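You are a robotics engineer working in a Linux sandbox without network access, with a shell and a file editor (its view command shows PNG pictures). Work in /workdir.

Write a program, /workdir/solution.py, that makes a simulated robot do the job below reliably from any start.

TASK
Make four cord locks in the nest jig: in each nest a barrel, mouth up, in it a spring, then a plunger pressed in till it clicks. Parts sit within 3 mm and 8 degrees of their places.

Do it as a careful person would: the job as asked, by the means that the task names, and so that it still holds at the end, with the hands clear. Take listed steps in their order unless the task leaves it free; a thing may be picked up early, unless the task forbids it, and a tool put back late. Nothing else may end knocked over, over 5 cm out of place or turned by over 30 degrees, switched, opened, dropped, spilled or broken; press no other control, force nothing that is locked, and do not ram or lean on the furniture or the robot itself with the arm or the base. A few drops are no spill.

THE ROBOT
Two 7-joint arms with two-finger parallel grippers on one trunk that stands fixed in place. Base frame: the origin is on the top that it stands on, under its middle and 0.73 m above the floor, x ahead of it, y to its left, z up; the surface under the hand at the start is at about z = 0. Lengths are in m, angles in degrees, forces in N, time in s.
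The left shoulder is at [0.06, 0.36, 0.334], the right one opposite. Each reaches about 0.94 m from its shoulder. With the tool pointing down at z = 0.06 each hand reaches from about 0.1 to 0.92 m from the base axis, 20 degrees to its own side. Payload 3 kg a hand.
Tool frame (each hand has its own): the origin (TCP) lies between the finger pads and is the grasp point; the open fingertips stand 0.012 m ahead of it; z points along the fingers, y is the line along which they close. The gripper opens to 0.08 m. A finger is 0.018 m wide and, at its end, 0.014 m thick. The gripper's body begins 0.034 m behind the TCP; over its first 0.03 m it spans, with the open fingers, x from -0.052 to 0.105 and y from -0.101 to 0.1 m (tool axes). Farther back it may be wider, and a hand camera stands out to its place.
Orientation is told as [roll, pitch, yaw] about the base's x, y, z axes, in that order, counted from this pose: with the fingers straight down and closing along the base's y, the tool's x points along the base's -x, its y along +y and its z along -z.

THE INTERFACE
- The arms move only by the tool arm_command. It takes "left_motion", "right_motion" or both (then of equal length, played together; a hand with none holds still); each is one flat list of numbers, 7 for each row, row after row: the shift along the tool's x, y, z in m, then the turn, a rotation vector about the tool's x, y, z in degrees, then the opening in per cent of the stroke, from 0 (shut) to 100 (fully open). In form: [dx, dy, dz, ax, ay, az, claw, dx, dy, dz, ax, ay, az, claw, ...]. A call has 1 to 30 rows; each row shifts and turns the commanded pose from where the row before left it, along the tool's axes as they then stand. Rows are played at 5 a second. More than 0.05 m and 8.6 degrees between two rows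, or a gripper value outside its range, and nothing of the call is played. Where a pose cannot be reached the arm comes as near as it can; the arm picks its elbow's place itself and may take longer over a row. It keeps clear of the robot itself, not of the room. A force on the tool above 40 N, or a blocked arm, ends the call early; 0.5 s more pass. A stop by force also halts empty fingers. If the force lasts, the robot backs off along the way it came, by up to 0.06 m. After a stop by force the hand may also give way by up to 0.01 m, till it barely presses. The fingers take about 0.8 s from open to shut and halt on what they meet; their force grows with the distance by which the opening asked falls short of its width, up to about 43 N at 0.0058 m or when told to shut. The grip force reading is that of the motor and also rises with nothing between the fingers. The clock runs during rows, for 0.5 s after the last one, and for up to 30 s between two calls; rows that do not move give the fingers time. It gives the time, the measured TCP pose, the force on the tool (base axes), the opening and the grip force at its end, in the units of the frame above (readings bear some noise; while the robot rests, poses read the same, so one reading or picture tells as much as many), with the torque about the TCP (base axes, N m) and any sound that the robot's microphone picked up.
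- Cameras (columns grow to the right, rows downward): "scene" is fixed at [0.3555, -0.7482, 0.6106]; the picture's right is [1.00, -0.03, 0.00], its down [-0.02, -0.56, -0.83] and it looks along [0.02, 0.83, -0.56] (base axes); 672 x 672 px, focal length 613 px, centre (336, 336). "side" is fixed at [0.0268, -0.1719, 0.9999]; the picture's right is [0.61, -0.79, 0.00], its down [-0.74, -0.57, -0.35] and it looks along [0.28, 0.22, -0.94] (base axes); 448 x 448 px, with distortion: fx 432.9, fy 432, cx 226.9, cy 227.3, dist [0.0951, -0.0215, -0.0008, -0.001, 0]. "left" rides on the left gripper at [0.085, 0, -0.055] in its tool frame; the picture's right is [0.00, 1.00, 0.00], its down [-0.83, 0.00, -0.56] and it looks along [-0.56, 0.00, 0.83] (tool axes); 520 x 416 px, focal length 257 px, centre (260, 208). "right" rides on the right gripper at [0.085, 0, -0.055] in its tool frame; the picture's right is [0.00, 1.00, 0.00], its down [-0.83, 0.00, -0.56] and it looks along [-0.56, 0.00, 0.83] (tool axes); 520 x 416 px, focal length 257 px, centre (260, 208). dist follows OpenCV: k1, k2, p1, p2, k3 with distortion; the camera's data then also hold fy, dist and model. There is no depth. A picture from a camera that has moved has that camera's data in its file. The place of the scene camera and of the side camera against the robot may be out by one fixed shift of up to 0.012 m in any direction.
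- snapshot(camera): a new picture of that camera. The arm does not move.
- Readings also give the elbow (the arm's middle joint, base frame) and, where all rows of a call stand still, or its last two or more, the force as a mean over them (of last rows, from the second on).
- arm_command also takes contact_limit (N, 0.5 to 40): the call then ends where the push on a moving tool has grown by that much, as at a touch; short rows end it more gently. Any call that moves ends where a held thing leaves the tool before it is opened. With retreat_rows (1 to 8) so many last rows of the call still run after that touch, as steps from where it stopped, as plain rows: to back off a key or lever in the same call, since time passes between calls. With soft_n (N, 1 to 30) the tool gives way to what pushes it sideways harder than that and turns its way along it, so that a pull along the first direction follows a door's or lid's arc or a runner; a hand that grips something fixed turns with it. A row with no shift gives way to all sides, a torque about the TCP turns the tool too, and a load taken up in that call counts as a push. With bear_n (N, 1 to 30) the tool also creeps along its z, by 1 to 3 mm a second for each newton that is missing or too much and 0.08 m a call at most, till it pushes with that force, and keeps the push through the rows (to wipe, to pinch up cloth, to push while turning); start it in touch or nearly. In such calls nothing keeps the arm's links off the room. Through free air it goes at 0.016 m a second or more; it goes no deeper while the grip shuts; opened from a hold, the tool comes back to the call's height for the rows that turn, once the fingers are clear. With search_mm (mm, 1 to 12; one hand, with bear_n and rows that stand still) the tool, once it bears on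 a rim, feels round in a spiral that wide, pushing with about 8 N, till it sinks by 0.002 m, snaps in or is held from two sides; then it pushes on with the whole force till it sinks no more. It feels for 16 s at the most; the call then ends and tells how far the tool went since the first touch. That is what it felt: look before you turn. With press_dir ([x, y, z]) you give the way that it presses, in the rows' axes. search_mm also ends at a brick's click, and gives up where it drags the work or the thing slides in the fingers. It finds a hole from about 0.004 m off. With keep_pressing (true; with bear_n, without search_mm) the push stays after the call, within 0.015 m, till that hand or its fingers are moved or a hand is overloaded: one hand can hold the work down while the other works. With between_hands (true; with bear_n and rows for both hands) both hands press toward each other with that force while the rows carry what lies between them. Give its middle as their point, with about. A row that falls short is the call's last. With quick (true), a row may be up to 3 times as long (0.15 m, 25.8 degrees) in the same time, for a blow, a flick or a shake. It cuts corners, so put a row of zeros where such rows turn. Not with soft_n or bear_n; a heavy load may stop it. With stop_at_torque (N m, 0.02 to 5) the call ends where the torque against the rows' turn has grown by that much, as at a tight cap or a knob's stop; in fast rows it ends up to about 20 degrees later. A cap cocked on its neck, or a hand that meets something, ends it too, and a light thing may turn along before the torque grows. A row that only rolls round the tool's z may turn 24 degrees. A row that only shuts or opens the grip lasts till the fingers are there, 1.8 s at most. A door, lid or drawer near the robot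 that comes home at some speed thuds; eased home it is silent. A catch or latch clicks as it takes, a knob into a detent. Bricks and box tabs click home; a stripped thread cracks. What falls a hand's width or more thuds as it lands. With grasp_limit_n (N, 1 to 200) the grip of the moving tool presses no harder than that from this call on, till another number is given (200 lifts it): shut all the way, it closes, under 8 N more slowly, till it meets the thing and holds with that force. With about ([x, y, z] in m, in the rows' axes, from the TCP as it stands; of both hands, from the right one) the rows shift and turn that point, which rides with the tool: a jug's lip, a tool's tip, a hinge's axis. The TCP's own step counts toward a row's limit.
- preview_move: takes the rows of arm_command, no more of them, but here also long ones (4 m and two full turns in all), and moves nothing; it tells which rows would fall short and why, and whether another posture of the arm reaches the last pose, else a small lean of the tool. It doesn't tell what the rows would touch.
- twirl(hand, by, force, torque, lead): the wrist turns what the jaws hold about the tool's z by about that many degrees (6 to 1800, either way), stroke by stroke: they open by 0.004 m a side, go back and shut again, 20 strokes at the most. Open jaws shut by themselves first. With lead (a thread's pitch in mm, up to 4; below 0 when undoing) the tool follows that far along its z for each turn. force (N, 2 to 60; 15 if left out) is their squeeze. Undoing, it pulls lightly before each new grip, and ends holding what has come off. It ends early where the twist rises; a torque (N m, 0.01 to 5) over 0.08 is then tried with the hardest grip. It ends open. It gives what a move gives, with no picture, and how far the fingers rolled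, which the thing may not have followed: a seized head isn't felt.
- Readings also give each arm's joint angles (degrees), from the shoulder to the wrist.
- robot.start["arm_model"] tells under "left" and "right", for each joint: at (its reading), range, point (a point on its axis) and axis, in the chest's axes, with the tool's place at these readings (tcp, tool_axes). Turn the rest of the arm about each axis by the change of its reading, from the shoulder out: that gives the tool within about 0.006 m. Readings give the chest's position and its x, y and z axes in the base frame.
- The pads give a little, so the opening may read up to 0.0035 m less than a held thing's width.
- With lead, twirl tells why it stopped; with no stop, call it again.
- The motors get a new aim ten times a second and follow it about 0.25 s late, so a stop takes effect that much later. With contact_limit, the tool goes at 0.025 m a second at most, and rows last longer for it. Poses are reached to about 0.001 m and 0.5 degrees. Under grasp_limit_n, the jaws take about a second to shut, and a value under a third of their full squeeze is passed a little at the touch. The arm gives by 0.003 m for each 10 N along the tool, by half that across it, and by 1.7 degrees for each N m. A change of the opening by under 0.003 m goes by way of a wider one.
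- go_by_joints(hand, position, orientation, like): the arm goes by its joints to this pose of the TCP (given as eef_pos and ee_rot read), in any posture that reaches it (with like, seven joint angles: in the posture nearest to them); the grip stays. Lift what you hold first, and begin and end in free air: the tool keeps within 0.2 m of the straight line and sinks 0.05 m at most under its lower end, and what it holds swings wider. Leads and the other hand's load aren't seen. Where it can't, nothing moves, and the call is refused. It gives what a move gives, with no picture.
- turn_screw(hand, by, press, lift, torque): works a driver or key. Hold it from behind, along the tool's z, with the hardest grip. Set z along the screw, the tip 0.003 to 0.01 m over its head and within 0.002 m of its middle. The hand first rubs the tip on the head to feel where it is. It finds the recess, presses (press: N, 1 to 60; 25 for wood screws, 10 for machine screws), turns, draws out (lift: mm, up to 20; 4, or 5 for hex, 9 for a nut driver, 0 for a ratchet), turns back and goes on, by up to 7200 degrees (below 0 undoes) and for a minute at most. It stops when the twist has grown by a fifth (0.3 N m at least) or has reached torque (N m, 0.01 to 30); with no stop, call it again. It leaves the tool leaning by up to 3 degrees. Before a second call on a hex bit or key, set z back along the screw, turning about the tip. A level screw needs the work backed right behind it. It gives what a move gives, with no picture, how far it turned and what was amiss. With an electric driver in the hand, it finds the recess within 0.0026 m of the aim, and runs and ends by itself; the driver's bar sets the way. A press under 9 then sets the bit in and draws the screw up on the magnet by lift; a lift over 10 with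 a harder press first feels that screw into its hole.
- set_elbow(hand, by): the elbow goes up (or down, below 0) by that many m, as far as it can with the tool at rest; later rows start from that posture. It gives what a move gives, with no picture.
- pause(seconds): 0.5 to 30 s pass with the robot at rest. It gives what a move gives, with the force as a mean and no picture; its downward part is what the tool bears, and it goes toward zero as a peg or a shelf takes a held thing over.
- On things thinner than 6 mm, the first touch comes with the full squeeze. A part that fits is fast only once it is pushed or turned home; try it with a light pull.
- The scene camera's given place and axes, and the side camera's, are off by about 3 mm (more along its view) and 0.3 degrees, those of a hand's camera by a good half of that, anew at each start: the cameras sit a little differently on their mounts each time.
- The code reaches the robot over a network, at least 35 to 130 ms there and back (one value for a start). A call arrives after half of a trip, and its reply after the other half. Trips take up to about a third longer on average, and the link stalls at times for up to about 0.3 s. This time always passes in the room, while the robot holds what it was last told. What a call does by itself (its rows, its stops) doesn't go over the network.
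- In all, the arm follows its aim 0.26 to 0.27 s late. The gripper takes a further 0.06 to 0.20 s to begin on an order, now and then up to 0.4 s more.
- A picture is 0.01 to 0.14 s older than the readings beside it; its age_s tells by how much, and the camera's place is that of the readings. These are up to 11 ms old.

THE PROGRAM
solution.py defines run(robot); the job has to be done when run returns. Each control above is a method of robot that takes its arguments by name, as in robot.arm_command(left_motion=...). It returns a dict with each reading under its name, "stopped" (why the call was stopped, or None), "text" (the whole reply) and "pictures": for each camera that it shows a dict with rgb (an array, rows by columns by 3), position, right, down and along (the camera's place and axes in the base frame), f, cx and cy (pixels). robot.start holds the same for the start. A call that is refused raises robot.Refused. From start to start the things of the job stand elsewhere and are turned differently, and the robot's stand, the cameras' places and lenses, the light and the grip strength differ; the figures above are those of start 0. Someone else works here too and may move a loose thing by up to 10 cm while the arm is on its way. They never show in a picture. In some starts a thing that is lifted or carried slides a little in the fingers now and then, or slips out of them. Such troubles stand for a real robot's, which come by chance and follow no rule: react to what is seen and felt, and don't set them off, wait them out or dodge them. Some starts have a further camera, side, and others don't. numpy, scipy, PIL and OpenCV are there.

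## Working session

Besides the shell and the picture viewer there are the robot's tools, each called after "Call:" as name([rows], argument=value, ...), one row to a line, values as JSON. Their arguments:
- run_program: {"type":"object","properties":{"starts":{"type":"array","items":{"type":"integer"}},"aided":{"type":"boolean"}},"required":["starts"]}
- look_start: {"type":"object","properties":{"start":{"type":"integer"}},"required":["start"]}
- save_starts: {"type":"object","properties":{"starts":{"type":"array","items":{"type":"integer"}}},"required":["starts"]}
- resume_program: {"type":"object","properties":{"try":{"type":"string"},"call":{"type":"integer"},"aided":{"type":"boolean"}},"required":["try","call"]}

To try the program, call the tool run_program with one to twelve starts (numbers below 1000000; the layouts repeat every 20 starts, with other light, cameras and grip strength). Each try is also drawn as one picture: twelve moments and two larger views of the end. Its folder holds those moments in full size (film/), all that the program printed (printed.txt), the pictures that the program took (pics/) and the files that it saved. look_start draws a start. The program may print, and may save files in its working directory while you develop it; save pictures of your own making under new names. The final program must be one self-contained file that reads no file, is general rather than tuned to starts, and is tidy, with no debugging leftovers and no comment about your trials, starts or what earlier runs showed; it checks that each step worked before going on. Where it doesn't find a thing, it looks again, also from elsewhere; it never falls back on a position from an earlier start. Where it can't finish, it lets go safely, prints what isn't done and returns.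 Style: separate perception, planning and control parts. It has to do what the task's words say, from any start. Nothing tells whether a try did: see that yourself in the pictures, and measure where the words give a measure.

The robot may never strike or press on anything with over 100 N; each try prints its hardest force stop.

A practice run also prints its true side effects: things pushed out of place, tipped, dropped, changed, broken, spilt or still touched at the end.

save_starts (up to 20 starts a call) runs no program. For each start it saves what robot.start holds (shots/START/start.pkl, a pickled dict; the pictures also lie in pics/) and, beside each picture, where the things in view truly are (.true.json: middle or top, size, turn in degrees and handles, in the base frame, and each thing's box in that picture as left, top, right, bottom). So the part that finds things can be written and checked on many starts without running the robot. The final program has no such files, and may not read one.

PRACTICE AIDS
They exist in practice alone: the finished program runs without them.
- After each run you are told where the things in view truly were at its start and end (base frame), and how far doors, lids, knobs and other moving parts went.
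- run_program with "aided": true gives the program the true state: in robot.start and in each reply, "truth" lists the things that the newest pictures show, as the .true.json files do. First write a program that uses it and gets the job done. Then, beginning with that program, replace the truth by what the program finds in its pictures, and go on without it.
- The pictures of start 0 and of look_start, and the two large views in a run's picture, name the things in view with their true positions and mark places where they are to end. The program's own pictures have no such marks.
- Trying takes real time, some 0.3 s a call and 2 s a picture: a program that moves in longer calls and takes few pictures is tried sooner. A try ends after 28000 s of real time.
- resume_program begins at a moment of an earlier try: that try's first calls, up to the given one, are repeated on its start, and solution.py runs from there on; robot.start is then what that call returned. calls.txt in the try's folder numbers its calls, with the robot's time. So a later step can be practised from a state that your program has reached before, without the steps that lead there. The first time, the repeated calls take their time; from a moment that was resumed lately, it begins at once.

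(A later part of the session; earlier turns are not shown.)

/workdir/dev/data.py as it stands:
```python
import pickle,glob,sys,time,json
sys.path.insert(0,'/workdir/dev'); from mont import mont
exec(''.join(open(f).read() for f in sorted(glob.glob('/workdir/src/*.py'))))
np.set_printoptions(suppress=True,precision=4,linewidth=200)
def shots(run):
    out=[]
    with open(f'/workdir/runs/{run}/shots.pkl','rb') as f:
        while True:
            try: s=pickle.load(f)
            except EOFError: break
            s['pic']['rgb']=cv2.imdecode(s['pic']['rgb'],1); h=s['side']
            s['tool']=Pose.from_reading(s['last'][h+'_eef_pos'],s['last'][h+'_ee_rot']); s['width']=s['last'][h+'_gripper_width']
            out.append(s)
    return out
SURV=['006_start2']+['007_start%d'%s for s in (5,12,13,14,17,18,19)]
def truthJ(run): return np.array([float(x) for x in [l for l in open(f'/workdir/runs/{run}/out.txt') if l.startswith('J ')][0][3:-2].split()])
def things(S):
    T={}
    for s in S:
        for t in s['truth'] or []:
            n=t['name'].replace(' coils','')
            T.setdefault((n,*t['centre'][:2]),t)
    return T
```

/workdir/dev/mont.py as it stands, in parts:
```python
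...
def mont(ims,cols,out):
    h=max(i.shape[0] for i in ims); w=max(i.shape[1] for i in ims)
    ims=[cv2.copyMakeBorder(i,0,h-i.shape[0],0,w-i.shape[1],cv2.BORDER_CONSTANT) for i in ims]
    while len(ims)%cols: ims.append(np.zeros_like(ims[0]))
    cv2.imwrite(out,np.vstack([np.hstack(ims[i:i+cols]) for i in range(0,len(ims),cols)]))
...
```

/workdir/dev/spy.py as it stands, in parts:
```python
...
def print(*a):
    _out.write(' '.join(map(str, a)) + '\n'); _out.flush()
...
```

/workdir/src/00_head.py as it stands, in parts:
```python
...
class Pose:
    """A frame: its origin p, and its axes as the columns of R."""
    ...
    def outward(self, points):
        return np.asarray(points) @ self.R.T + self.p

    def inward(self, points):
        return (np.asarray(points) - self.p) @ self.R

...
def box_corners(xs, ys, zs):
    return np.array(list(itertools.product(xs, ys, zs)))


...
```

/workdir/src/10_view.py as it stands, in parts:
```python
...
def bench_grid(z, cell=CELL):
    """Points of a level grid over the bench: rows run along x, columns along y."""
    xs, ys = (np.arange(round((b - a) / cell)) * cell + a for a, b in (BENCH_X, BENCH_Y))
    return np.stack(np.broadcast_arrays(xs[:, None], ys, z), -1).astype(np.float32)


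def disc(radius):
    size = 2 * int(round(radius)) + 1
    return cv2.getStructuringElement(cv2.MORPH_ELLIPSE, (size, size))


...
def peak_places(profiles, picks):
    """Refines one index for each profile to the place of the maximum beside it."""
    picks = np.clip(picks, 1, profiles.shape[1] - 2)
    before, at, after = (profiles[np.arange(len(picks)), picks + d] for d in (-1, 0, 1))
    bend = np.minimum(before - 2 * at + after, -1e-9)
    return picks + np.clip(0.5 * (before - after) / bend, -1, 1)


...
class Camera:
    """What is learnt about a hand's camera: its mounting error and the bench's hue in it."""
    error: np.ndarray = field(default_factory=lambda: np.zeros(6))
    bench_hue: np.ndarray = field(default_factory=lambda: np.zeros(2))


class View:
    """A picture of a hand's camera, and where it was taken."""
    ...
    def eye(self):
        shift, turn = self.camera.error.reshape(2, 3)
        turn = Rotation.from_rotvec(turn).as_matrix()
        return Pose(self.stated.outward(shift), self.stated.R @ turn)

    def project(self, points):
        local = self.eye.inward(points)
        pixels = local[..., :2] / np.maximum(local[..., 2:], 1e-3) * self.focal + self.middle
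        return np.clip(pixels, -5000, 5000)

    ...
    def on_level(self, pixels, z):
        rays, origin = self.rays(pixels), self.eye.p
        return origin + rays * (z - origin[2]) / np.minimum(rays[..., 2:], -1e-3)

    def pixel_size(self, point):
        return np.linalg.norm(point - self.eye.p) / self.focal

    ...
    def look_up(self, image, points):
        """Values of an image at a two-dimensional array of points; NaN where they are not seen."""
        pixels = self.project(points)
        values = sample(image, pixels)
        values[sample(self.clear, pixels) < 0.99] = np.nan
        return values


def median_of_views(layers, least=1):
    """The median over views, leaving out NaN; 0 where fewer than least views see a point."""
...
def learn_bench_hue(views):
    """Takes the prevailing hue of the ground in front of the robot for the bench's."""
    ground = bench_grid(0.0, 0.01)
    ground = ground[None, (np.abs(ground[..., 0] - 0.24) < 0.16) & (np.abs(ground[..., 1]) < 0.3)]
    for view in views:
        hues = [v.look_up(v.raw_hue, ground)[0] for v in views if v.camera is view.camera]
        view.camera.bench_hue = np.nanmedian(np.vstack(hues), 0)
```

```bash
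cd /workdir && cat dev/t5.py dev/t2.py dev/mont.py; head -c 9000 all.txt
```

```text
from data import *
def rims(v,C,r,z,win):
    ang=np.linspace(0,2*np.pi,40,endpoint=False); rad=r+np.arange(-win,win,0.0002)
    out=[]
    for k,c in enumerate(C):
        d=np.c_[np.cos(ang),np.sin(ang),0*ang]
        prof=v.look_up(v.grey,c+d[:,None]*rad[:,None]); ok=np.isfinite(prof).all(1)
        g=ndimage.gaussian_filter1d(np.nan_to_num(prof),0.5*v.pixel_size(c)/0.0002,axis=1,order=1)
        at=peak_places(g,g.argmax(1)); P=c+d*(rad[0]+at*0.0002)[:,None]
        out.append(np.c_[v.project(P),np.full(40,k)][ok])
    return np.vstack(out)
for run in SURV:
    S=shots(run); J=truthJ(run); cams={h:Camera() for h in ('left','right')}
    V=[View(s['pic'],cams[s['side']],s['tool'],s['width']) for s in S]
    V=[v for v in V if v.tool.p[2]<.25]
    def nests(x): return np.array([[x[0]-np.sin(x[2])*k*x[4],x[1]+np.cos(x[2])*k*x[4],x[3]] for k in (-1.5,-.5,.5,1.5)])
    x=np.r_[J[:2],0,.018,.045,.0135,np.zeros(12),0,0,0,0,0,0]
    def setx(x):
        for i,c in enumerate(cams.values()):
            c.error=x[6+6*i:12+6*i].copy()
            for v in V:
                if v.camera is c: v.focal=256.8+x[18+i]*1000*FREE; v.middle=np.array([259.5,207.5])+x[20+2*i:22+2*i]*1000*FREE
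    for FREE in (0,1):
      for win in (.005,.002):
        setx(x); E=[rims(v,nests(x),x[5],x[3],win) for v in V]
        def res(x):
            setx(x); N=nests(x)
            return np.concatenate([(np.linalg.norm(v.on_level(e[:,:2],x[3])-N[e[:,2].astype(int)],axis=1)-x[5])/v.pixel_size(J) for v,e in zip(V,E)]+[x[18:]])
        r=least_squares(res,x,loss='cauchy',f_scale=.3,x_scale=1e-3,diff_step=None); x=r.x
      print(run,FREE,'J',((x[:2]-J[:2])*1e3).round(2),np.degrees(x[2]).round(2),(x[3:6]*1e3).round(2),'L',(x[6:9]*1e3).round(1),np.degrees(x[9:12]).round(2),'R',(x[12:15]*1e3).round(1),np.degrees(x[15:18]).round(2),(x[18:]*1e3).round(1) if FREE else '','med',np.median(abs(r.fun)).round(3))
import pickle,json,numpy as np,cv2,sys
sys.path.insert(0,'dev'); from mont import mont
def load(f):
    p={k:np.array(v) for k,v in json.load(open(f+'.json')).items()}; p['im']=cv2.imread(f+'.png'); return p
def proj(p,X):
    d=(X-p['position'])@np.array([p['right'],p['down'],p['along']]).T
    return d[...,:2]/d[...,2:]*p['f']+[p['cx']-.5,p['cy']-.5]
def ortho(p,o,u,v,ur,vr,res,grid=0.02):
    a=np.arange(*ur,res); b=np.arange(*vr,res)[::-1]
    X=np.array(o)+a[None,:,None]*np.array(u)+b[:,None,None]*np.array(v)
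    m=proj(p,X).astype(np.float32); im=cv2.remap(p['im'],m[...,0],m[...,1],cv2.INTER_CUBIC)
    im=(255*(im/255.)**0.7).astype(np.uint8)
    ov=im.copy()
    for g in np.arange(np.ceil(ur[0]/grid),ur[1]/grid):
        x=int(round((g*grid-ur[0])/res)); cv2.line(ov,(x,0),(x,9999),(0,255,0),1); cv2.putText(ov,str(int(round(g*grid*1000))),(x+1,10),0,.35,(0,0,255)); cv2.putText(im,str(int(round(g*grid*1000))),(x+1,10),0,.35,(0,0,255))
    for g in np.arange(np.ceil(vr[0]/grid),vr[1]/grid):
        y=int(round((b[0]-g*grid)/res)); cv2.line(ov,(0,y),(9999,y),(0,255,0),1); cv2.putText(ov,str(int(round(g*grid*1000))),(0,y-1),0,.35,(0,0,255)); cv2.putText(im,str(int(round(g*grid*1000))),(0,y-1),0,.35,(0,0,255))
    return cv2.addWeighted(im,.7,ov,.3,0)
if __name__=='__main__':
    D='runs/005_start0/pics/'
    s=load(D+'042_scene')
    ims=[ortho(s,[0.4007,-0.3005,0.4002],[-1,0,0],[0,0,1],(-.08,.13),(-.03,.2),.0004),
    ortho(load('shots/3/pics/000_scene'),[0,0.022,0],[1,0,0],[0,0,1],(-.15,.11),(-.02,.27),.0005),
    ortho(load('shots/8/pics/000_scene'),[0,-0.022,0],[1,0,0],[0,0,1],(-.15,.11),(-.02,.27),.0005),
    ortho(load(D+'009_right'),[0,0,0],[1,0,0],[0,1,0],(-.08,.2),(-.36,.06),.0007),
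    ortho(load(D+'009_right'),[0,0,0.11],[1,0,0],[0,1,0],(-.15,.11),(-.1,.1),.0005),
    ortho(load(D+'014_right'),[0,0,0.11],[1,0,0],[0,1,0],(-.15,.11),(-.1,.1),.0005)]
    mont(ims,3,'v/a.png')
import sys,cv2,numpy as np
def mont(ims,cols,out):
    h=max(i.shape[0] for i in ims); w=max(i.shape[1] for i in ims)
    ims=[cv2.copyMakeBorder(i,0,h-i.shape[0],0,w-i.shape[1],cv2.BORDER_CONSTANT) for i in ims]
    while len(ims)%cols: ims.append(np.zeros_like(ims[0]))
    cv2.imwrite(out,np.vstack([np.hstack(ims[i:i+cols]) for i in range(0,len(ims),cols)]))
if __name__=='__main__':
    out,cols,sc=sys.argv[1],int(sys.argv[2]),float(sys.argv[3])
    ims=[]
    for f in sys.argv[4:]:
        i=cv2.resize(cv2.imread(f),None,fx=sc,fy=sc,interpolation=cv2.INTER_CUBIC if sc>1 else cv2.INTER_AREA)
        cv2.putText(i,f.split('/')[-1][:-4],(3,14),0,0.5,(0,255,255),1); ims.append(i)
    mont(ims,cols,out)
== 0 [0.5148, 0.2713, 0.2821] [0.0, 0.0, 0.0] [0.6572, -0.206, 0.2666] [0.0, 0.0, 0.0] ['scene', 'right', 'left', 'side'] [ 0.3555 -0.7482  0.6106] 256.8 256.8 [0.0001, -0.0002, 0.3341]
    big ball barrel [0.164, -0.046, 0.012] [0.026, 0.025, 0.023] 107.0 0
    big ball barrel [0.389, -0.036, 0.012] [0.026, 0.025, 0.023] -152.0 0
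    big ball barrel [0.255, -0.036, 0.012] [0.026, 0.025, 0.023] -39.0 0
    big ball barrel [0.207, 0.052, 0.012] [0.026, 0.025, 0.023] 166.0 0
    big plunger [0.182, -0.113, 0.01] [0.018, 0.018, 0.019] -10.0 0
    big plunger [0.385, -0.096, 0.01] [0.018, 0.018, 0.019] 121.0 0
    big plunger [0.196, -0.223, 0.01] [0.018, 0.018, 0.019] -63.0 0
    big plunger [0.454, -0.23, 0.01] [0.018, 0.018, 0.019] -85.0 0
    palm press leaflet [0.554, -0.54, 0.133] [0.42, 0.193, 0.265] -90.0 0
    red barrel tray [0.315, 0.195, 0.006] [0.1, 0.15, 0.011] -90.0 0
    set of cord locks leaflet [0.559, 0.074, 0.133] [0.42, 0.193, 0.265] -89.0 0
    short steel spring [0.427, 0.07, 0.003] [0.01, 0.01, 0.007] 121.0 0
    spacer sleeve [0.375, -0.34, 0.038] [0.022, 0.022, 0.075] 90.0 0
    spacer sleeve [0.375, -0.4, 0.038] [0.022, 0.022, 0.075] 90.0 0
    spring and plunger holder [0.33, -0.195, 0.006] [0.084, 0.156, 0.011] -90.0 0
== 1 [0.5437, 0.1332, 0.303] [0.0, 0.0, 0.0] [0.4875, -0.3391, 0.2567] [0.0, 0.0, 0.0] ['scene', 'right', 'left', 'side'] [0.1902 0.6281 0.6109] 256.8 256.8 [-0.0, 0.0001, 0.334]
    big ball barrel [0.294, 0.137, 0.016] [0.026, 0.025, 0.023] 79.0 0
    big ball barrel [0.398, 0.207, 0.012] [0.026, 0.025, 0.023] 71.0 0
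    big ball barrel [0.379, -0.119, 0.012] [0.026, 0.025, 0.023] -19.0 0
    big ball barrel [0.179, -0.014, 0.012] [0.026, 0.025, 0.023] 45.0 0
    big plunger [0.201, -0.122, 0.01] [0.018, 0.018, 0.019] 138.0 0
    big plunger [0.257, -0.085, 0.01] [0.018, 0.018, 0.019] 22.0 0
    big plunger [0.206, -0.165, 0.01] [0.018, 0.018, 0.019] -29.0 0
    big plunger [0.407, -0.061, 0.01] [0.018, 0.018, 0.019] -167.0 0
    short steel spring [0.388, -0.202, 0.003] [0.01, 0.01, 0.007] -13.0 0
    short steel spring [0.407, -0.166, 0.003] [0.01, 0.01, 0.007] -143.0 0
    short steel spring [0.409, -0.406, 0.003] [0.01, 0.01, 0.007] 102.0 0
    spacer sleeve [0.375, -0.44, 0.038] [0.022, 0.022, 0.075] 90.0 0
    spacer sleeve [0.375, -0.5, 0.038] [0.022, 0.022, 0.075] 90.0 0
    spring and plunger holder [0.33, -0.295, 0.006] [0.084, 0.156, 0.011] -90.0 0
== 2 [0.55, 0.1047, 0.2788] [0.0, 0.0, 0.0] [0.4345, -0.2807, 0.2561] [0.0, 0.0, 0.0] ['scene', 'right', 'left', 'side'] [ 0.2247 -0.7371  0.5659] 256.8 256.8 [0.0001, 0.0001, 0.3339]
    big ball barrel [0.405, -0.028, 0.012] [0.026, 0.025, 0.023] -136.0 0
    big ball barrel [0.176, 0.15, 0.012] [0.026, 0.025, 0.023] 128.0 0
    big ball barrel [0.235, 0.052, 0.012] [0.026, 0.025, 0.023] -145.0 0
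    big ball barrel [0.412, 0.101, 0.012] [0.026, 0.025, 0.023] -135.0 0
    big plunger [0.407, 0.042, 0.01] [0.018, 0.018, 0.019] 105.0 0
    big plunger [0.555, -0.163, 0.01] [0.018, 0.018, 0.019] 9.0 0
    big plunger [0.168, -0.126, 0.01] [0.018, 0.018, 0.019] -172.0 0
    big plunger [0.424, -0.241, 0.01] [0.018, 0.018, 0.019] 48.0 0
    black thumb nut [0.315, -0.345, 0.008] [0.03, 0.03, 0.015] 90.0 0
    palm press leaflet [0.554, -0.49, 0.133] [0.42, 0.193, 0.265] -90.0 0
    set of cord locks leaflet [0.547, 0.102, 0.133] [0.42, 0.193, 0.265] -89.0 0
    short steel spring [0.22, -0.236, 0.003] [0.01, 0.01, 0.007] 152.0 0
    short steel spring [0.188, 0.041, 0.003] [0.01, 0.01, 0.007] 91.0 0
    short steel spring [0.254, -0.068, 0.003] [0.01, 0.01, 0.007] -120.0 0
    spacer sleeve [0.375, -0.29, 0.038] [0.022, 0.022, 0.075] 90.0 0
    spacer sleeve [0.375, -0.35, 0.038] [0.022, 0.022, 0.075] 90.0 0
== 3 [0.6253, 0.2665, 0.2686] [0.0, 0.0, 0.0] [0.587, -0.1289, 0.3175] [0.0, 0.0, 0.0] ['scene', 'right', 'left', 'side'] [0.4705 0.7594 0.5973] 256.8 256.8 [-0.0, -0.0001, 0.334]
    big ball barrel [0.186, -0.104, 0.012] [0.026, 0.025, 0.023] -74.0 0
    big ball barrel [0.102, 0.129, 0.012] [0.026, 0.025, 0.023] -176.0 0
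    big ball barrel [0.283, 0.324, 0.012] [0.026, 0.025, 0.023] -21.0 0
    big ball barrel [0.32, 0.275, 0.012] [0.026, 0.025, 0.023] -85.0 0
    big plunger [0.346, 0.055, 0.01] [0.018, 0.018, 0.019] -36.0 0
    big plunger [0.386, 0.002, 0.01] [0.018, 0.018, 0.019] 42.0 0
    big plunger [0.346, -0.057, 0.01] [0.018, 0.018, 0.019] -127.0 0
    big plunger [0.326, 0.103, 0.01] [0.018, 0.018, 0.019] -7.0 0
    set of cord locks leaflet [0.529, -0.043, 0.133] [0.42, 0.193, 0.265] -90.0 0
    short steel spring [0.297, 0.033, 0.003] [0.01, 0.01, 0.007] 138.0 0
    short steel spring [0.19, 0.053, 0.003] [0.01, 0.01, 0.007] 102.0 0
    spacer sleeve [0.325, -0.34, 0.038] [0.022, 0.022, 0.075] 90.0 0
    spring and plunger holder [0.28, -0.195, 0.006] [0.084, 0.156, 0.011] -90.0 0
== 4 [0.519, 0.2779, 0.2791] [0.0, 0.0, 0.0] [0.5897, -0.1295, 0.2477] [0.0, 0.0, 0.0] ['scene', 'right', 'left', 'side'] [0.4116 0.6532 0.7117] 256.8 256.8 [0.0001, -0.0002, 0.3337]
    big ball barrel [0.239, 0.103, 0.016] [0.026, 0.025, 0.023] 159.0 0
    big ball barrel [0.43, 0.127, 0.012] [0.026, 0.025, 0.023] -91.0 0
    big ball barrel [0.086, 0.046, 0.012] [0.026, 0.025, 0.023] -16.0 0
    big ball barrel [0.062, 0.125, 0.012] [0.026, 0.025, 0.023] -25.0 0
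    big plunger [0.126, -0.154, 0.01] [0.018, 0.018, 0.019] 59.0 0
    big plunger [0.191, -0.049, 0.01] [0.018, 0.018, 0.019] -63.0 0
    big plunger [0.303, -0.107, 0.01] [0.018, 0.018, 0.019] -82.0 0
    big plunger [0.098, -0.087, 0.01] [0.018, 0.018, 0.019] -168.0 0
    red barrel tray [0.264, 0.136, 0.006] [0.1, 0.15, 0.011] -90.0 0
    set of cord locks leaflet [0.501, -0.12, 0.133] [0.42, 0.193, 0.265] -86.0 0
    short steel spring [0.321, -0.036, 0.003] [0.01, 0.01, 0.007] -152.0 0
    short steel spring [0.358, -0.005, 0.003] [0.01, 0.01, 0.007] 113.0 0
    spacer sleeve [0.325, -0.39, 0.038] [0.022, 0.022, 0.075] 90.0 0
    spring and plunger holder [0.28, -0.245, 0.006] [0.084, 0.156, 0.011] -90.0 0
== 5 [0.5578, 0.3741, 0.247] [0.0, 0.0, 0.0] [0.643, -0.2644, 0.2633] [0.0, 0.0, 0.0] ['scene', 'right', 'left', 'side'] [0.4435 0.8401 0.6544] 256.8 256.8 [-0.0001, 0.0001, 0.3339]
    big ball barrel [0.152, -0.024, 0.012] [0.026, 0.025, 0.023] 50.0 0
    big ball barrel [0.195, 0.097, 0.012] [0.026, 0.025, 0.023] 114.0 0
    big ball barrel [0.34, 0.342, 0.012] [0.026, 0.025, 0.023] 49.0 0
    big ball barrel [0.365, 0.025, 0.012] [0.026, 0.025, 0.023] -179.0 0
    big plunger [0.376, 0.116, 0.01] [0.018, 0.018, 0.019] -1.0 0
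    big plunger [0.206, 0.036, 0.01] [0.018, 0.018, 0.019] 118.0 0
    big plunger [0.349, 0.068, 0.01] [0.018, 0.018, 0.019] 45.0 0
    big plunger [0.229, 0.103, 0.01] [0.018, 0.018, 0.019] 97.0 180
    palm press leaflet [0.554, -0.49, 0.133] [0.42, 0.193, 0.265] -90.0 0
    red barrel tray [0.315, 0.245, 0.006] [0.1, 0.15, 0.011] -90.0 0
    set of cord locks leaflet [0.593, 0.063, 0.133] [0.42, 0.193, 0.265] -80.0 0
    short steel spring [0.169, 0.032, 0.003] [0.01, 0.01, 0.007] 59.0 0
    short steel spring [0.397, 0.065, 0.003] [0.01, 0.01, 0.007] -176.0 0
    spacer sleeve [0.375, -0.29, 0.038] [0.022, 0.022, 0.075] 90.0 0
    spacer sleeve [0.375, -0.35, 0.038] [0.022, 0.022, 0.075] 90.0 0
== 6 [0.6012, 0.2498, 0.3374] [0.0, 0.0, 0.0] [0.5528, -0.2351, 0.3462] [0.0, 0.0, 0.0] ['scene', 'right', 'left', 'side'] [ 0.3225 -0.6263  0.8757] 256.8 256.8 [-0.0002, 0.0, 0.3339]
    big ball barrel [0.393, 0.039, 0.012] [0.026, 0.025, 0.023] 167.0 0
    big ball barrel [0.181, 0.076, 0.012] [0.026, 0.025, 0.023] -119.0 0
    big ball barrel [0.451, 0.211, 0.012] [0.026, 0.025, 0.023] -43.0 0
    big ball barrel [0.376, 0.087, 0.012] [0.026, 0.025, 0.023] -176.0 0
    big plunger [0.135, -0.088, 0.01] [0.018, 0.018, 0.019] -176.0 0
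    big plunger [0.122, -0.014, 0.01] [0.018, 0.018, 0.019] 28.0 0
    big plunger [0.411, -0.292, 0.01] [0.018, 0.018, 0.019] 120.0 0
    big plunger [0.207, -0.033, 0.01] [0.018, 0.018, 0.019] 21.0 0
    set of cord locks leaflet [0.569, -0.047, 0.133] [0.42, 0.193, 0.265] -96.0 0
    short steel spring [0.175, -0.109, 0.003] [0.01, 0.01, 0.007] -158.0 0
    short steel spring [0.177, -0.174, 0.003] [0.01, 0.01, 0.007] -20.0 0
    short steel spring [0.406, -0.122, 0.003] [0.01, 0.01, 0.007] -54.0 0
    short steel spring [0.384, -0.071, 0.003] [0.01, 0.01, 0.007] 25.0 0
    spacer sleeve [0.375, -0.34, 0.038] [0.022, 0.022, 0.075] 90.0 0
    spacer sleeve [0.375, -0.4, 0.038] [0.022, 0.022, 0.075] 90.0 0
== 7 [0.5054, 0.1414, 0.239] [0.0, 0.0, 0.0] [0.4752, -0.3035, 0.3228] [0.0, 0.0, 0.0] ['scene', 'right', 'left', 'side'] [ 0.2185 -0.583   0.8194] 256.8 256.8 [0.0, -0.0001, 0.3339]
    big ball barrel [0.23, 0.035, 0.012] [0.026, 0.025, 0.023] -110.0 0
    big ball barrel [0.409, -0.01, 0.012] [0.026, 0.025, 0.023] 86.0 0
    big ball barrel [0.384, 0.284, 0.012] [0.026, 0.025, 0.023] 24.0 0
    big ball barrel [
```

```bash
cd /workdir && cat > dev/show.py <<'EOF'
from data import *
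run=sys.argv[1]; idx=[int(x) for x in sys.argv[2].split(',')]; cols=int(sys.argv[3]) if len(sys.argv)>3 else 3; sc=float(sys.argv[4]) if len(sys.argv)>4 else 1
S=shots(run); ims=[]
for i in idx:
    im=cv2.resize(S[i]['pic']['rgb'][...,::-1].copy(),None,fx=sc,fy=sc,interpolation=cv2.INTER_CUBIC)
    cv2.putText(im,f"{i} n{S[i]['n']} {S[i]['side']}",(3,14),0,.5,(0,255,255)); ims.append(im)
mont(ims,cols,'/workdir/v/a.png')
EOF
python3 dev/show.py 007_start17 2,3,4,5,6,7,8,9,12 3
```

```text
(no output)
```

View /workdir/v/a.png

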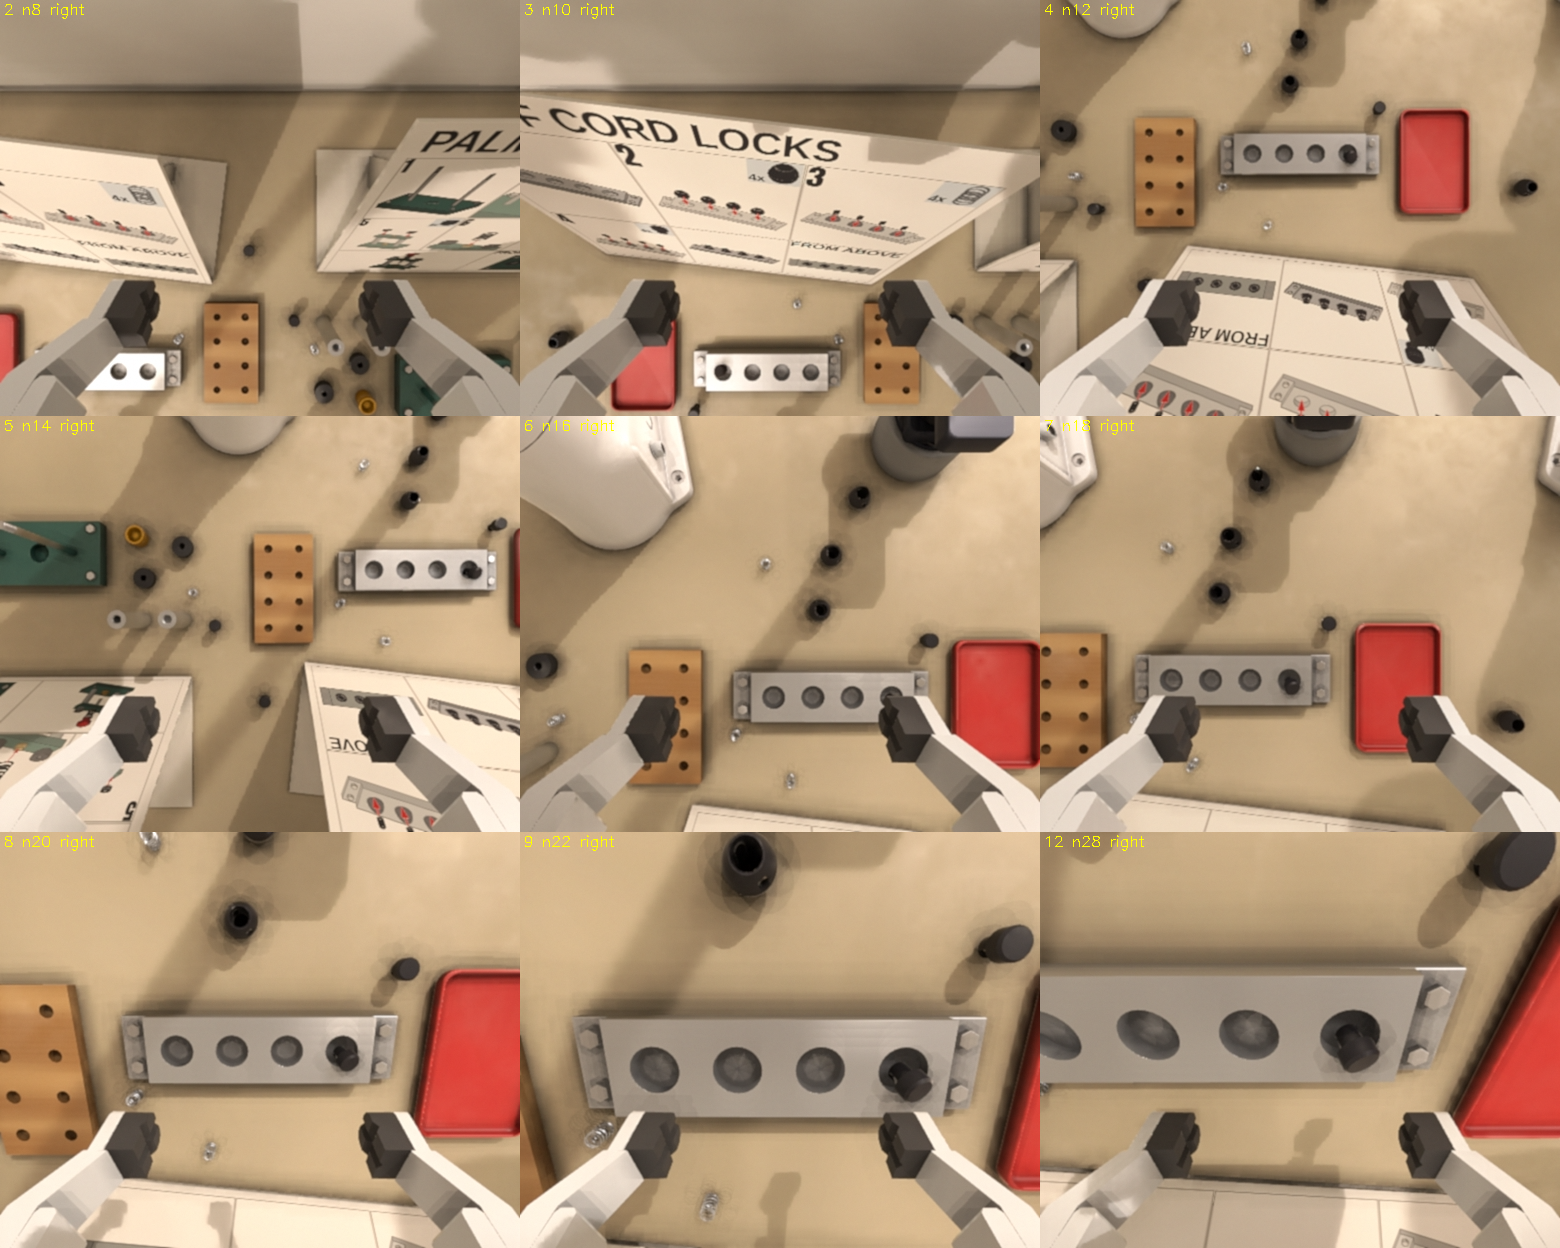

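View /workdir/start0/pics/000_scene.png

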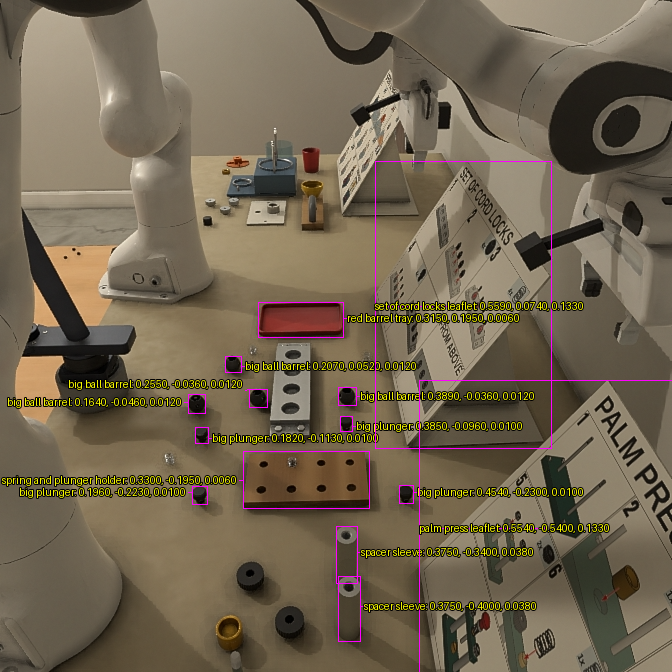

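```bash
cd /workdir && cat > src/11_jig.py <<'EOF'


# ---- The jig, and the cameras' mounting errors ----------------------------------------

JIG_TOP, JIG_FLANGE_TOP, NEST_FLOOR = 0.017, 0.011, 0.008
JIG_HALF_WIDTH, JIG_HALF_LENGTH, JIG_FLANGE_END = 0.029, 0.0925, 0.117
NEST_RADIUS = 0.0133
NEST_OFFSETS = 0.045 * (np.arange(4) - 1.5)


@dataclass(frozen=True)
class Jig:
    x: float
    y: float
    yaw: float

    @property
    def frame(self):
        turn = Rotation.from_euler("z", self.yaw, degrees=True).as_matrix()
        return Pose(np.array([self.x, self.y, 0.0]), turn)

    def nests(self, z=JIG_TOP):
        return self.frame.outward([[0, offset, z] for offset in NEST_OFFSETS])

    def hulls(self):
        sides = (-JIG_HALF_WIDTH, JIG_HALF_WIDTH)
        return [self.frame.outward(box_corners(sides, (-end, end), (0, top)))
                for end, top in ((JIG_FLANGE_END, JIG_FLANGE_TOP), (JIG_HALF_LENGTH, JIG_TOP))]


def find_jig(views):
    """The grey block with four pits in a row, to within a few mm; None if there is none."""
    cell = 0.003
    grid = bench_grid(JIG_TOP, cell)
    steel = median_of_views([v.look_up(np.clip(v.hue[..., 0] / 0.15, 0, 1), grid) for v in views], 2)
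    light = median_of_views([v.look_up(np.log(v.grey + 4), grid) for v in views])
    pits = np.clip(cv2.morphologyEx(light, cv2.MORPH_CLOSE, disc(0.018 / cell)) - light, 0, 0.3) / 0.3
    reach = np.arange(-42, 43) * cell
    around = np.stack(np.broadcast_arrays(reach[:, None], reach, 0), -1)

    def contrast(image, inside, outside):
        return cv2.filter2D(image, -1, np.float32(inside / inside.sum() - outside / outside.sum()))

    best, jig = 0.2, None
    for yaw in range(-90, 90, 3):
        across, along, _ = np.abs(Jig(0, 0, yaw).frame.inward(around)).transpose(2, 0, 1)
        off_nest = np.hypot(across, np.abs(along[..., None] - NEST_OFFSETS).min(-1)) - NEST_RADIUS
        off_block = np.maximum(across - JIG_HALF_WIDTH, along - JIG_FLANGE_END)
        score = (np.maximum(contrast(steel, off_block < 0, np.abs(off_block - 0.006) < 0.005), 0)
                 * contrast(pits, off_nest < 0, (off_nest > 0) & (off_block < -0.005)))
        if score.max() > best:
            best = score.max()
            jig = Jig(*grid[np.unravel_index(score.argmax(), score.shape)][:2].tolist(), yaw)
    return jig


def circle(count):
    angles = np.arange(count) * 2 * np.pi / count
    return np.column_stack([np.cos(angles), np.sin(angles), 0 * angles])


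def rim_pixels(view, centre, radius, window):
    """Pixels on the edge of a level, round hole that is darker than its rim."""
    step, spokes = 0.0002, circle(40)
    radii = radius + np.arange(-window, window, step)
    profiles = view.look_up(view.grey, centre + spokes[:, None] * radii[:, None])
    slopes = ndimage.gaussian_filter1d(np.nan_to_num(profiles), 0.5 * view.pixel_size(centre) / step,
                                       axis=1, order=1)
    found = radii[0] + step * peak_places(slopes, slopes.argmax(1))
    return view.project(centre + spokes * found[:, None])[np.isfinite(profiles).all(1)]


def calibrate(camera, views, jig):
    """Fits a camera's mounting error and the jig's place to the nests' rims in close views.

    Returns the jig as this camera sees it, and the median misfit in pixels.
    """
    usual_error = np.repeat([0.002, np.radians(0.2)], 3)
    values = np.r_[jig.x, jig.y, jig.yaw, camera.error]

    def misfits(trial):
        camera.error = trial[3:].copy()
        nests = Jig(*trial[:3]).nests()
        errors = [trial[3:] / usual_error]
        for view, pixels in zip(views, rims):
            off = np.linalg.norm(view.on_level(pixels, JIG_TOP)[:, None] - nests, axis=2).min(1)
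            errors.append((off - NEST_RADIUS) / view.pixel_size(jig.frame.p))
        return np.concatenate(errors)

    for window in (0.007, 0.004, 0.002):
        rims = [np.vstack([rim_pixels(view, nest, NEST_RADIUS, window) for nest in jig.nests()])
                for view in views]
        values = least_squares(misfits, values, loss="cauchy", f_scale=150 * window,
                               x_scale=np.r_[0.001, 0.001, 1.0, usual_error]).x
        jig = Jig(*values[:3])
        left = np.median(np.abs(misfits(values)))
    return jig, left
EOF
cat > dev/t6.py <<'EOF'
from data import *
for run in SURV:
    S=shots(run); J=truthJ(run); cams={h:Camera() for h in ('left','right')}
    V=[View(s['pic'],cams[s['side']],s['tool'],s['width']) for s in S]
    sv=V[2:8]+V[17:23]; learn_bench_hue(sv)
    t=time.time(); jig=find_jig(sv); t1=time.time()-t
    print(run,'coarse',(np.array([jig.x,jig.y])-J[:2]).round(4)*1e3,jig.yaw,'%.2fs'%t1, 'right only',find_jig(V[2:8]))
    for h,o in (('right',8),('left',23)):
      for sub in (range(9),(1,2,3,6),(1,2,3,6,7)):
        cams[h].error=np.zeros(6)
        t=time.time(); j,m=calibrate(cams[h],[V[o+i] for i in sub],jig)
        print('   ',h[0],len(sub),((np.array([j.x,j.y])-J[:2])*1e3).round(2),round(j.yaw,2),(cams[h].error[:3]*1e3).round(2),np.degrees(cams[h].error[3:]).round(2),round(m,3),'%.2fs'%(time.time()-t))
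EOF
python3 dev/t6.py
```

```text
006_start2 coarse [-1. -1.] 0 0.81s right only Jig(x=0.30399999022483826, y=0.04899999871850014, yaw=0)
    r 9 [-0.63  0.38] -0.13 [ 0.96 -0.55 -2.3 ] [0.09 0.02 0.19] 0.126 0.20s
    r 4 [-0.58  0.38] 0.08 [ 1.   -0.74 -2.28] [ 0.02 -0.04 -0.03] 0.129 0.07s
    r 5 [-0.6   0.38] 0.14 [ 0.96 -0.77 -2.27] [ 0.02 -0.02 -0.08] 0.109 0.09s
    l 9 [-1.04 -0.52] 0.02 [0.88 0.43 1.83] [0.07 0.12 0.01] 0.158 0.20s
    l 4 [-0.98 -0.56] -0.04 [0.79 0.26 1.93] [-0.02  0.15  0.07] 0.161 0.07s
    l 5 [-1.07 -0.52] -0.07 [0.89 0.21 1.93] [-0.01  0.13  0.1 ] 0.151 0.10s
007_start5 coarse [-1.  2.] 0 0.83s right only Jig(x=0.30399999022483826, y=0.052000001072883606, yaw=0)
    r 9 [0.33 0.35] 0.06 [-0.98 -0.17  1.59] [ 0.02 -0.21  0.12] 0.127 0.20s
    r 4 [0.35 0.42] 0.19 [-1.52 -0.63  1.74] [-0.16 -0.01 -0.  ] 0.108 0.07s
    r 5 [0.33 0.39] -0.16 [-1.06 -0.7   1.72] [-0.17 -0.15  0.33] 0.115 0.10s
    l 9 [-0.52  0.55] 0.01 [1.22 0.76 1.39] [ 0.02  0.18 -0.02] 0.153 0.20s
    l 4 [-0.53  0.67] -0.3 [1.27 0.17 1.42] [-0.17  0.17  0.28] 0.153 0.08s
    l 5 [-0.58  0.62] -0.28 [1.22 0.29 1.42] [-0.12  0.17  0.24] 0.159 0.10s
007_start12 coarse [-1. -2.] 0 0.81s right only Jig(x=0.30399999022483826, y=-0.0020000000949949026, yaw=0)
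    r 9 [-0.57 -0.42] -0.44 [ 0.62 -2.02 -0.99] [-0.06  0.04  0.49] 0.192 0.23s
    r 4 [-0.6  -0.32] -0.03 [ 0.55 -1.43 -1.04] [ 0.1  -0.    0.01] 0.15 0.09s
    r 5 [-0.63 -0.36] -0.54 [ 0.94 -1.63 -1.02] [ 0.03 -0.08  0.56] 0.157 0.13s
    l 9 [ 0.28 -0.8 ] 0.01 [ 0.17 -0.02  2.96] [ 0.05 -0.17  0.09] 0.172 0.25s
    l 4 [ 0.48 -0.85] 0.35 [0.71 0.21 2.88] [ 0.06 -0.35 -0.21] 0.151 0.10s
    l 5 [ 0.42 -0.86] 0.3 [0.6  0.14 2.87] [ 0.06 -0.33 -0.18] 0.159 0.12s
007_start13 coarse [-1. -2.] 0 0.82s right only Jig(x=0.30399999022483826, y=-0.0020000000949949026, yaw=0)
    r 9 [ 0.56 -0.89] -0.17 [ 0.64 -0.49 -1.25] [-0.1  -0.02  0.37] 0.133 0.21s
    r 4 [ 0.57 -0.93] 0.52 [-0.2  -0.39 -1.24] [-0.05  0.19 -0.31] 0.105 0.09s
    r 5 [ 0.56 -0.94] 0.36 [ 0.05 -0.42 -1.23] [-0.06  0.11 -0.15] 0.103 0.09s
    l 9 [ 1.34 -0.13] -0.07 [-1.44  0.24  2.96] [-0.02  0.17  0.3 ] 0.169 0.21s
    l 4 [ 1.34 -0.08] -0.04 [-1.12  0.25  3.  ] [-0.03  0.07  0.28] 0.158 0.08s
    l 5 [ 1.33 -0.18] 0.01 [-1.21  0.32  3.  ] [-0.01  0.07  0.23] 0.164 0.11s
007_start14 coarse [ 1. -0.] 0 0.82s right only Jig(x=0.25600001215934753, y=-0.05000000074505806, yaw=0)
    r 9 [ 0.71 -0.07] 0.07 [ 1.05 -2.42  1.3 ] [-0.11  0.11 -0.11] 0.157 0.20s
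    r 4 [ 0.72 -0.11] -0.02 [ 1.18 -2.27  1.12] [-0.07  0.06 -0.02] 0.129 0.07s
    r 5 [ 0.73 -0.09] 0.4 [ 0.74 -2.21  1.12] [-0.05  0.17 -0.43] 0.133 0.11s
    l 9 [0.3  0.59] -0.19 [-0.66  0.17  2.27] [-0.01  0.23  0.26] 0.14 0.20s
    l 4 [0.26 0.57] -0.28 [-0.92 -0.1   2.39] [-0.07  0.33  0.36] 0.104 0.08s
    l 5 [0.33 0.61] -0.23 [-0.86  0.08  2.41] [-0.03  0.32  0.32] 0.107 0.09s
007_start17 coarse [-1.  2.] 0 0.83s right only Jig(x=0.30399999022483826, y=-0.09799999743700027, yaw=0)
    r 9 [0.05 1.08] 0.08 [0.02 0.35 2.47] [ 0.    0.04 -0.08] 0.182 0.21s
    r 4 [0.01 1.11] 0.31 [0.01 0.38 2.62] [ 0.02  0.01 -0.34] 0.131 0.12s
    r 5 [0.03 1.11] 0.28 [-0.07  0.39  2.63] [ 0.01  0.05 -0.3 ] 0.136 0.10s
    l 9 [-0.8   0.95] 0.02 [ 0.12 -0.74  1.81] [ 0.41 -0.02  0.14] 0.201 0.22s
    l 4 [-0.99  1.47] -0.33 [ 0.46 -1.3   1.73] [0.3  0.06 0.4 ] 0.182 0.12s
    l 5 [-0.79  0.91] 0.18 [ 0.18 -0.45  1.75] [ 0.49 -0.01  0.01] 0.265 0.21s
007_start18 coarse [-1. -0.] 0 0.83s right only Jig(x=0.30399999022483826, y=-0.05000000074505806, yaw=0)
    r 9 [ 1.01 -0.35] -0.08 [1.46 1.59 0.73] [ 0.07 -0.17  0.14] 0.149 0.20s
    r 4 [ 1.04 -0.27] 0.97 [0.59 1.51 0.78] [ 0.02  0.07 -0.88] 0.123 0.11s
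    r 5 [ 0.98 -0.34] 0.03 [1.62 1.38 0.81] [-0.01 -0.23  0.03] 0.143 0.10s
    l 9 [0.79 0.57] 0.07 [-0.65  1.09 -1.15] [0.21 0.06 0.03] 0.144 0.22s
    l 4 [0.69 0.69] -0.1 [-0.26  0.93 -1.1 ] [ 0.22 -0.02  0.19] 0.089 0.07s
    l 5 [0.89 0.63] 0.02 [-0.33  1.27 -1.04] [ 0.26 -0.01  0.08] 0.112 0.09s
007_start19 coarse [-1.  1.] 0 0.85s right only Jig(x=0.3009999990463257, y=0.0010000000474974513, yaw=0)
    r 9 [-0.21 -0.53] -0.1 [0.65 1.79 2.44] [-0.18 -0.01  0.15] 0.17 0.22s
    r 4 [-0.23 -0.58] 0.02 [0.66 1.99 2.33] [-0.09 -0.07  0.01] 0.15 0.08s
    r 5 [-0.19 -0.53] 0.52 [0.12 2.14 2.3 ] [-0.05  0.09 -0.47] 0.161 0.11s
    l 9 [ 0.52 -0.41] 0.01 [-1.14 -0.55  0.75] [0.1  0.13 0.24] 0.141 0.21s
    l 4 [ 0.41 -0.36] 0.09 [-1.23 -0.45  0.61] [0.18 0.16 0.15] 0.117 0.08s
    l 5 [ 0.53 -0.35] 0.15 [-1.24 -0.31  0.66] [0.18 0.17 0.11] 0.131 0.09s
```

```bash
cd /workdir && python3 - <<'EOF'
import re
p='src/10_view.py'; s=open(p).read()
s=s.replace('''    """What is learnt about a hand's camera: its mounting error and the bench's hue in it."""
    error: np.ndarray = field(default_factory=lambda: np.zeros(6))
''','''    """What is learnt about a hand's camera.

    The rows of error are the offset of the arm's readings (base axes), and the shift and the
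    turn of the camera on its mount (camera axes).
    """
    error: np.ndarray = field(default_factory=lambda: np.zeros((3, 3)))
''')
s=s.replace('''        shift, turn = self.camera.error.reshape(2, 3)
        turn = Rotation.from_rotvec(turn).as_matrix()
        return Pose(self.stated.outward(shift), self.stated.R @ turn)
''','''        offset, shift, turn = self.camera.error
        return Pose(self.stated.outward(shift) + offset, self.stated.R @ cv2.Rodrigues(turn)[0])
''')
open(p,'w').write(s)
p='src/11_jig.py'; s=open(p).read()
s=s.replace("0.017, 0.011, 0.008","0.018, 0.011, 0.008")
i=s.index('def calibrate')
s=s[:i]+'''def calibrate(views, jig):
    """Fits the cameras' errors and the jig's place to the nests' rims in close views.

    Returns the jig and the median misfit in pixels.
    """
    cameras = list({id(view.camera): view.camera for view in views}.values())
    usual = np.tile(np.repeat([0.001, 0.002, np.radians(0.2)], 3), len(cameras))

    def misfits(values):
        for camera, error in zip(cameras, values[3:].reshape(-1, 3, 3)):
            camera.error = error.copy()
        nests = Jig(*values[:3]).nests()
        errors = [np.tile(0.1 * values[3:] / usual, 50)]
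        for view, pixels in zip(views, rims):
            off = np.linalg.norm(view.on_level(pixels, JIG_TOP)[:, None] - nests, axis=2).min(1)
            errors.append((off - NEST_RADIUS) / view.pixel_size(jig.frame.p))
        return np.concatenate(errors)

    best = np.r_[jig.x, jig.y, jig.yaw, np.ravel([camera.error for camera in cameras])]
    for window in (0.007, 0.004, 0.002):
        rims = [np.vstack([rim_pixels(view, nest, NEST_RADIUS, window) for nest in jig.nests()])
                for view in views]
        best = least_squares(misfits, best, loss="cauchy", f_scale=150 * window,
                             x_scale=np.r_[0.001, 0.001, 1.0, usual]).x
        jig = Jig(*best[:3])
        left = np.median(np.abs(misfits(best)))
    return jig, left
'''
open(p,'w').write(s)
EOF
cat > dev/t6.py <<'EOF'
from data import *
for run in SURV:
    S=shots(run); J=truthJ(run); cams={h:Camera() for h in ('left','right')}
    V=[View(s['pic'],cams[s['side']],s['tool'],s['width']) for s in S]
    sv=V[2:8]+V[17:23]; learn_bench_hue(sv)
    t=time.time(); jig=find_jig(sv); t1=time.time()-t
    print(run)
    for sub in (range(9),(1,2,3,6),(1,2,3,4,6,7)):
        for c in cams.values(): c.error=np.zeros((3,3))
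        t=time.time(); j,m=calibrate([V[o+i] for i in sub for o in (8,23)],jig)
        print('   ',len(sub),((np.array([j.x,j.y])-J[:2])*1e3).round(2),round(j.yaw,2),*[(c.error*[[1e3],[1e3],[57.3]]).round(1).tolist() for c in cams.values()],round(m,3),'%.2fs'%(time.time()-t))
EOF
python3 dev/t6.py
```

```text
006_start2
    9 [-0.9  -0.07] -0.05 [[0.1, 0.4, 1.1], [0.9, 0.4, 1.9], [0.1, 0.1, 0.0]] [[-0.3, -0.4, 1.1], [0.9, -0.6, -2.2], [0.1, 0.0, 0.1]] 0.103 0.79s
    4 [-0.78 -0.09] 0.11 [[0.1, 0.5, 1.6], [0.8, -0.0, 2.5], [-0.1, 0.2, -0.1]] [[-0.2, -0.5, 1.0], [1.0, -0.7, -2.3], [0.0, -0.0, -0.0]] 0.078 0.30s
    6 [-0.87 -0.07] -0.01 [[0.2, 0.5, 1.2], [0.9, 0.1, 2.1], [-0.0, 0.1, 0.0]] [[-0.3, -0.5, 1.1], [1.0, -1.0, -2.1], [-0.1, -0.0, 0.1]] 0.09 0.43s
007_start5
    9 [-0.16  0.45] 0.03 [[0.4, -0.1, 1.1], [1.2, 0.7, 1.5], [0.0, 0.2, -0.0]] [[-0.5, 0.1, 1.1], [-1.0, -0.3, 1.7], [-0.0, -0.2, 0.1]] 0.1 0.85s
    4 [-0.08  0.46] -0.15 [[0.4, -0.1, 0.7], [1.2, 0.7, 1.1], [-0.1, 0.1, 0.1]] [[-0.5, 0.1, -0.0], [-1.2, -0.2, 0.7], [-0.1, -0.1, 0.3]] 0.069 0.36s
    6 [-0.13  0.47] -0.04 [[0.4, -0.1, 0.8], [1.3, 0.7, 1.2], [-0.0, 0.1, 0.0]] [[-0.5, 0.1, 1.4], [-1.3, -0.3, 2.0], [-0.0, -0.1, 0.2]] 0.086 0.53s
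007_start12
    9 [-0.33 -0.61] -0.25 [[-0.5, 0.2, 0.8], [0.1, 0.2, 2.7], [0.1, -0.1, 0.3]] [[0.3, -0.2, 0.5], [0.6, -1.6, -1.5], [0.0, 0.0, 0.4]] 0.135 0.95s
    4 [-0.14 -0.61] -0.15 [[-0.5, 0.2, -0.9], [0.7, 0.9, 1.0], [0.2, -0.3, 0.2]] [[0.4, -0.3, 0.3], [0.7, -1.2, -1.7], [0.1, -0.0, 0.1]] 0.079 0.32s
    6 [-0.19 -0.56] -0.55 [[-0.6, 0.2, -1.5], [0.7, 1.0, 0.5], [0.1, -0.3, 0.6]] [[0.5, -0.2, 0.8], [1.3, -1.9, -1.0], [-0.1, -0.2, 0.6]] 0.122 0.53s
007_start13
    9 [ 0.86 -0.5 ] -0.12 [[-0.5, -0.4, 0.8], [-1.4, 0.3, 2.8], [0.0, 0.2, 0.3]] [[0.3, 0.4, 1.2], [0.6, -0.6, -1.1], [-0.1, -0.0, 0.3]] 0.112 0.76s
    4 [ 0.93 -0.54] 0.2 [[-0.5, -0.4, 1.6], [-1.2, 0.2, 3.5], [-0.0, 0.1, 0.1]] [[0.4, 0.4, 1.2], [0.2, -0.5, -1.1], [-0.1, 0.1, 0.0]] 0.058 0.29s
    6 [ 0.88 -0.56] 0.04 [[-0.4, -0.4, 1.2], [-1.3, 0.2, 3.1], [-0.0, 0.1, 0.2]] [[0.3, 0.4, 0.8], [0.5, -0.7, -1.3], [-0.2, 0.0, 0.1]] 0.09 0.46s
007_start14
    9 [0.42 0.25] -0.08 [[0.1, -0.3, 1.0], [-0.7, 0.2, 2.2], [0.0, 0.2, 0.2]] [[-0.3, 0.3, 0.6], [1.1, -2.1, 1.0], [-0.0, 0.1, -0.0]] 0.106 0.77s
    4 [0.51 0.18] -0.07 [[0.2, -0.3, 1.5], [-1.0, -0.1, 2.8], [-0.1, 0.3, 0.2]] [[-0.2, 0.3, 0.3], [1.2, -2.0, 0.5], [-0.0, 0.0, 0.0]] 0.072 0.31s
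    6 [0.44 0.23] -0.06 [[0.2, -0.3, 1.3], [-1.0, -0.0, 2.6], [-0.0, 0.3, 0.2]] [[-0.3, 0.3, 0.8], [1.2, -2.3, 1.1], [-0.1, 0.1, 0.0]] 0.089 0.45s
007_start17
    9 [-0.49  1.01] 0.05 [[0.3, 0.1, 1.0], [0.1, -0.7, 1.8], [0.4, -0.0, 0.1]] [[-0.5, -0.1, 0.8], [0.1, 0.5, 2.3], [0.0, 0.0, -0.1]] 0.117 0.80s
    4 [-0.53  1.24] -0.09 [[0.4, -0.2, 1.3], [0.3, -1.2, 2.0], [0.3, 0.1, 0.2]] [[-0.5, 0.1, 1.3], [0.3, 0.2, 2.9], [-0.0, -0.0, 0.0]] 0.093 0.42s
    6 [-0.46  1.07] 0.14 [[0.3, 0.1, 0.8], [-0.1, -0.5, 1.7], [0.5, 0.1, 0.1]] [[-0.5, -0.1, 0.8], [-0.2, 0.4, 2.4], [0.0, 0.1, -0.1]] 0.103 0.57s
007_start18
    9 [0.84 0.11] 0.0 [[0.0, -0.5, 1.4], [-0.7, 0.8, -0.8], [0.1, 0.1, 0.1]] [[-0.2, 0.5, 1.0], [1.4, 1.6, 0.7], [0.1, -0.2, 0.1]] 0.096 0.74s
    4 [0.84 0.17] 0.02 [[0.1, -0.5, 1.1], [-0.3, 1.0, -1.0], [0.2, -0.0, 0.1]] [[-0.2, 0.4, 1.2], [1.3, 1.3, 1.0], [-0.0, -0.1, 0.0]] 0.064 0.37s
    6 [0.88 0.13] 0.04 [[0.0, -0.5, 1.3], [-0.4, 1.0, -0.9], [0.2, 0.0, 0.1]] [[-0.1, 0.5, 0.9], [1.3, 1.3, 0.7], [-0.0, -0.1, 0.0]] 0.081 0.46s
007_start19
    9 [ 0.08 -0.47] -0.03 [[-0.4, -0.1, 0.9], [-1.1, -0.5, 0.7], [0.1, 0.1, 0.3]] [[0.3, 0.1, 0.7], [0.6, 2.0, 2.2], [-0.1, -0.0, 0.1]] 0.108 0.76s
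    4 [ 0.07 -0.47] 0.13 [[-0.4, -0.1, 1.3], [-1.2, -0.6, 0.9], [0.1, 0.2, 0.1]] [[0.3, 0.1, 1.0], [0.5, 2.0, 2.4], [-0.1, -0.0, -0.1]] 0.079 0.31s
    6 [ 0.09 -0.47] 0.12 [[-0.4, -0.1, 1.2], [-1.2, -0.5, 0.9], [0.1, 0.2, 0.1]] [[0.3, 0.1, 0.4], [0.9, 1.8, 2.0], [-0.2, -0.1, -0.0]] 0.098 0.50s
```

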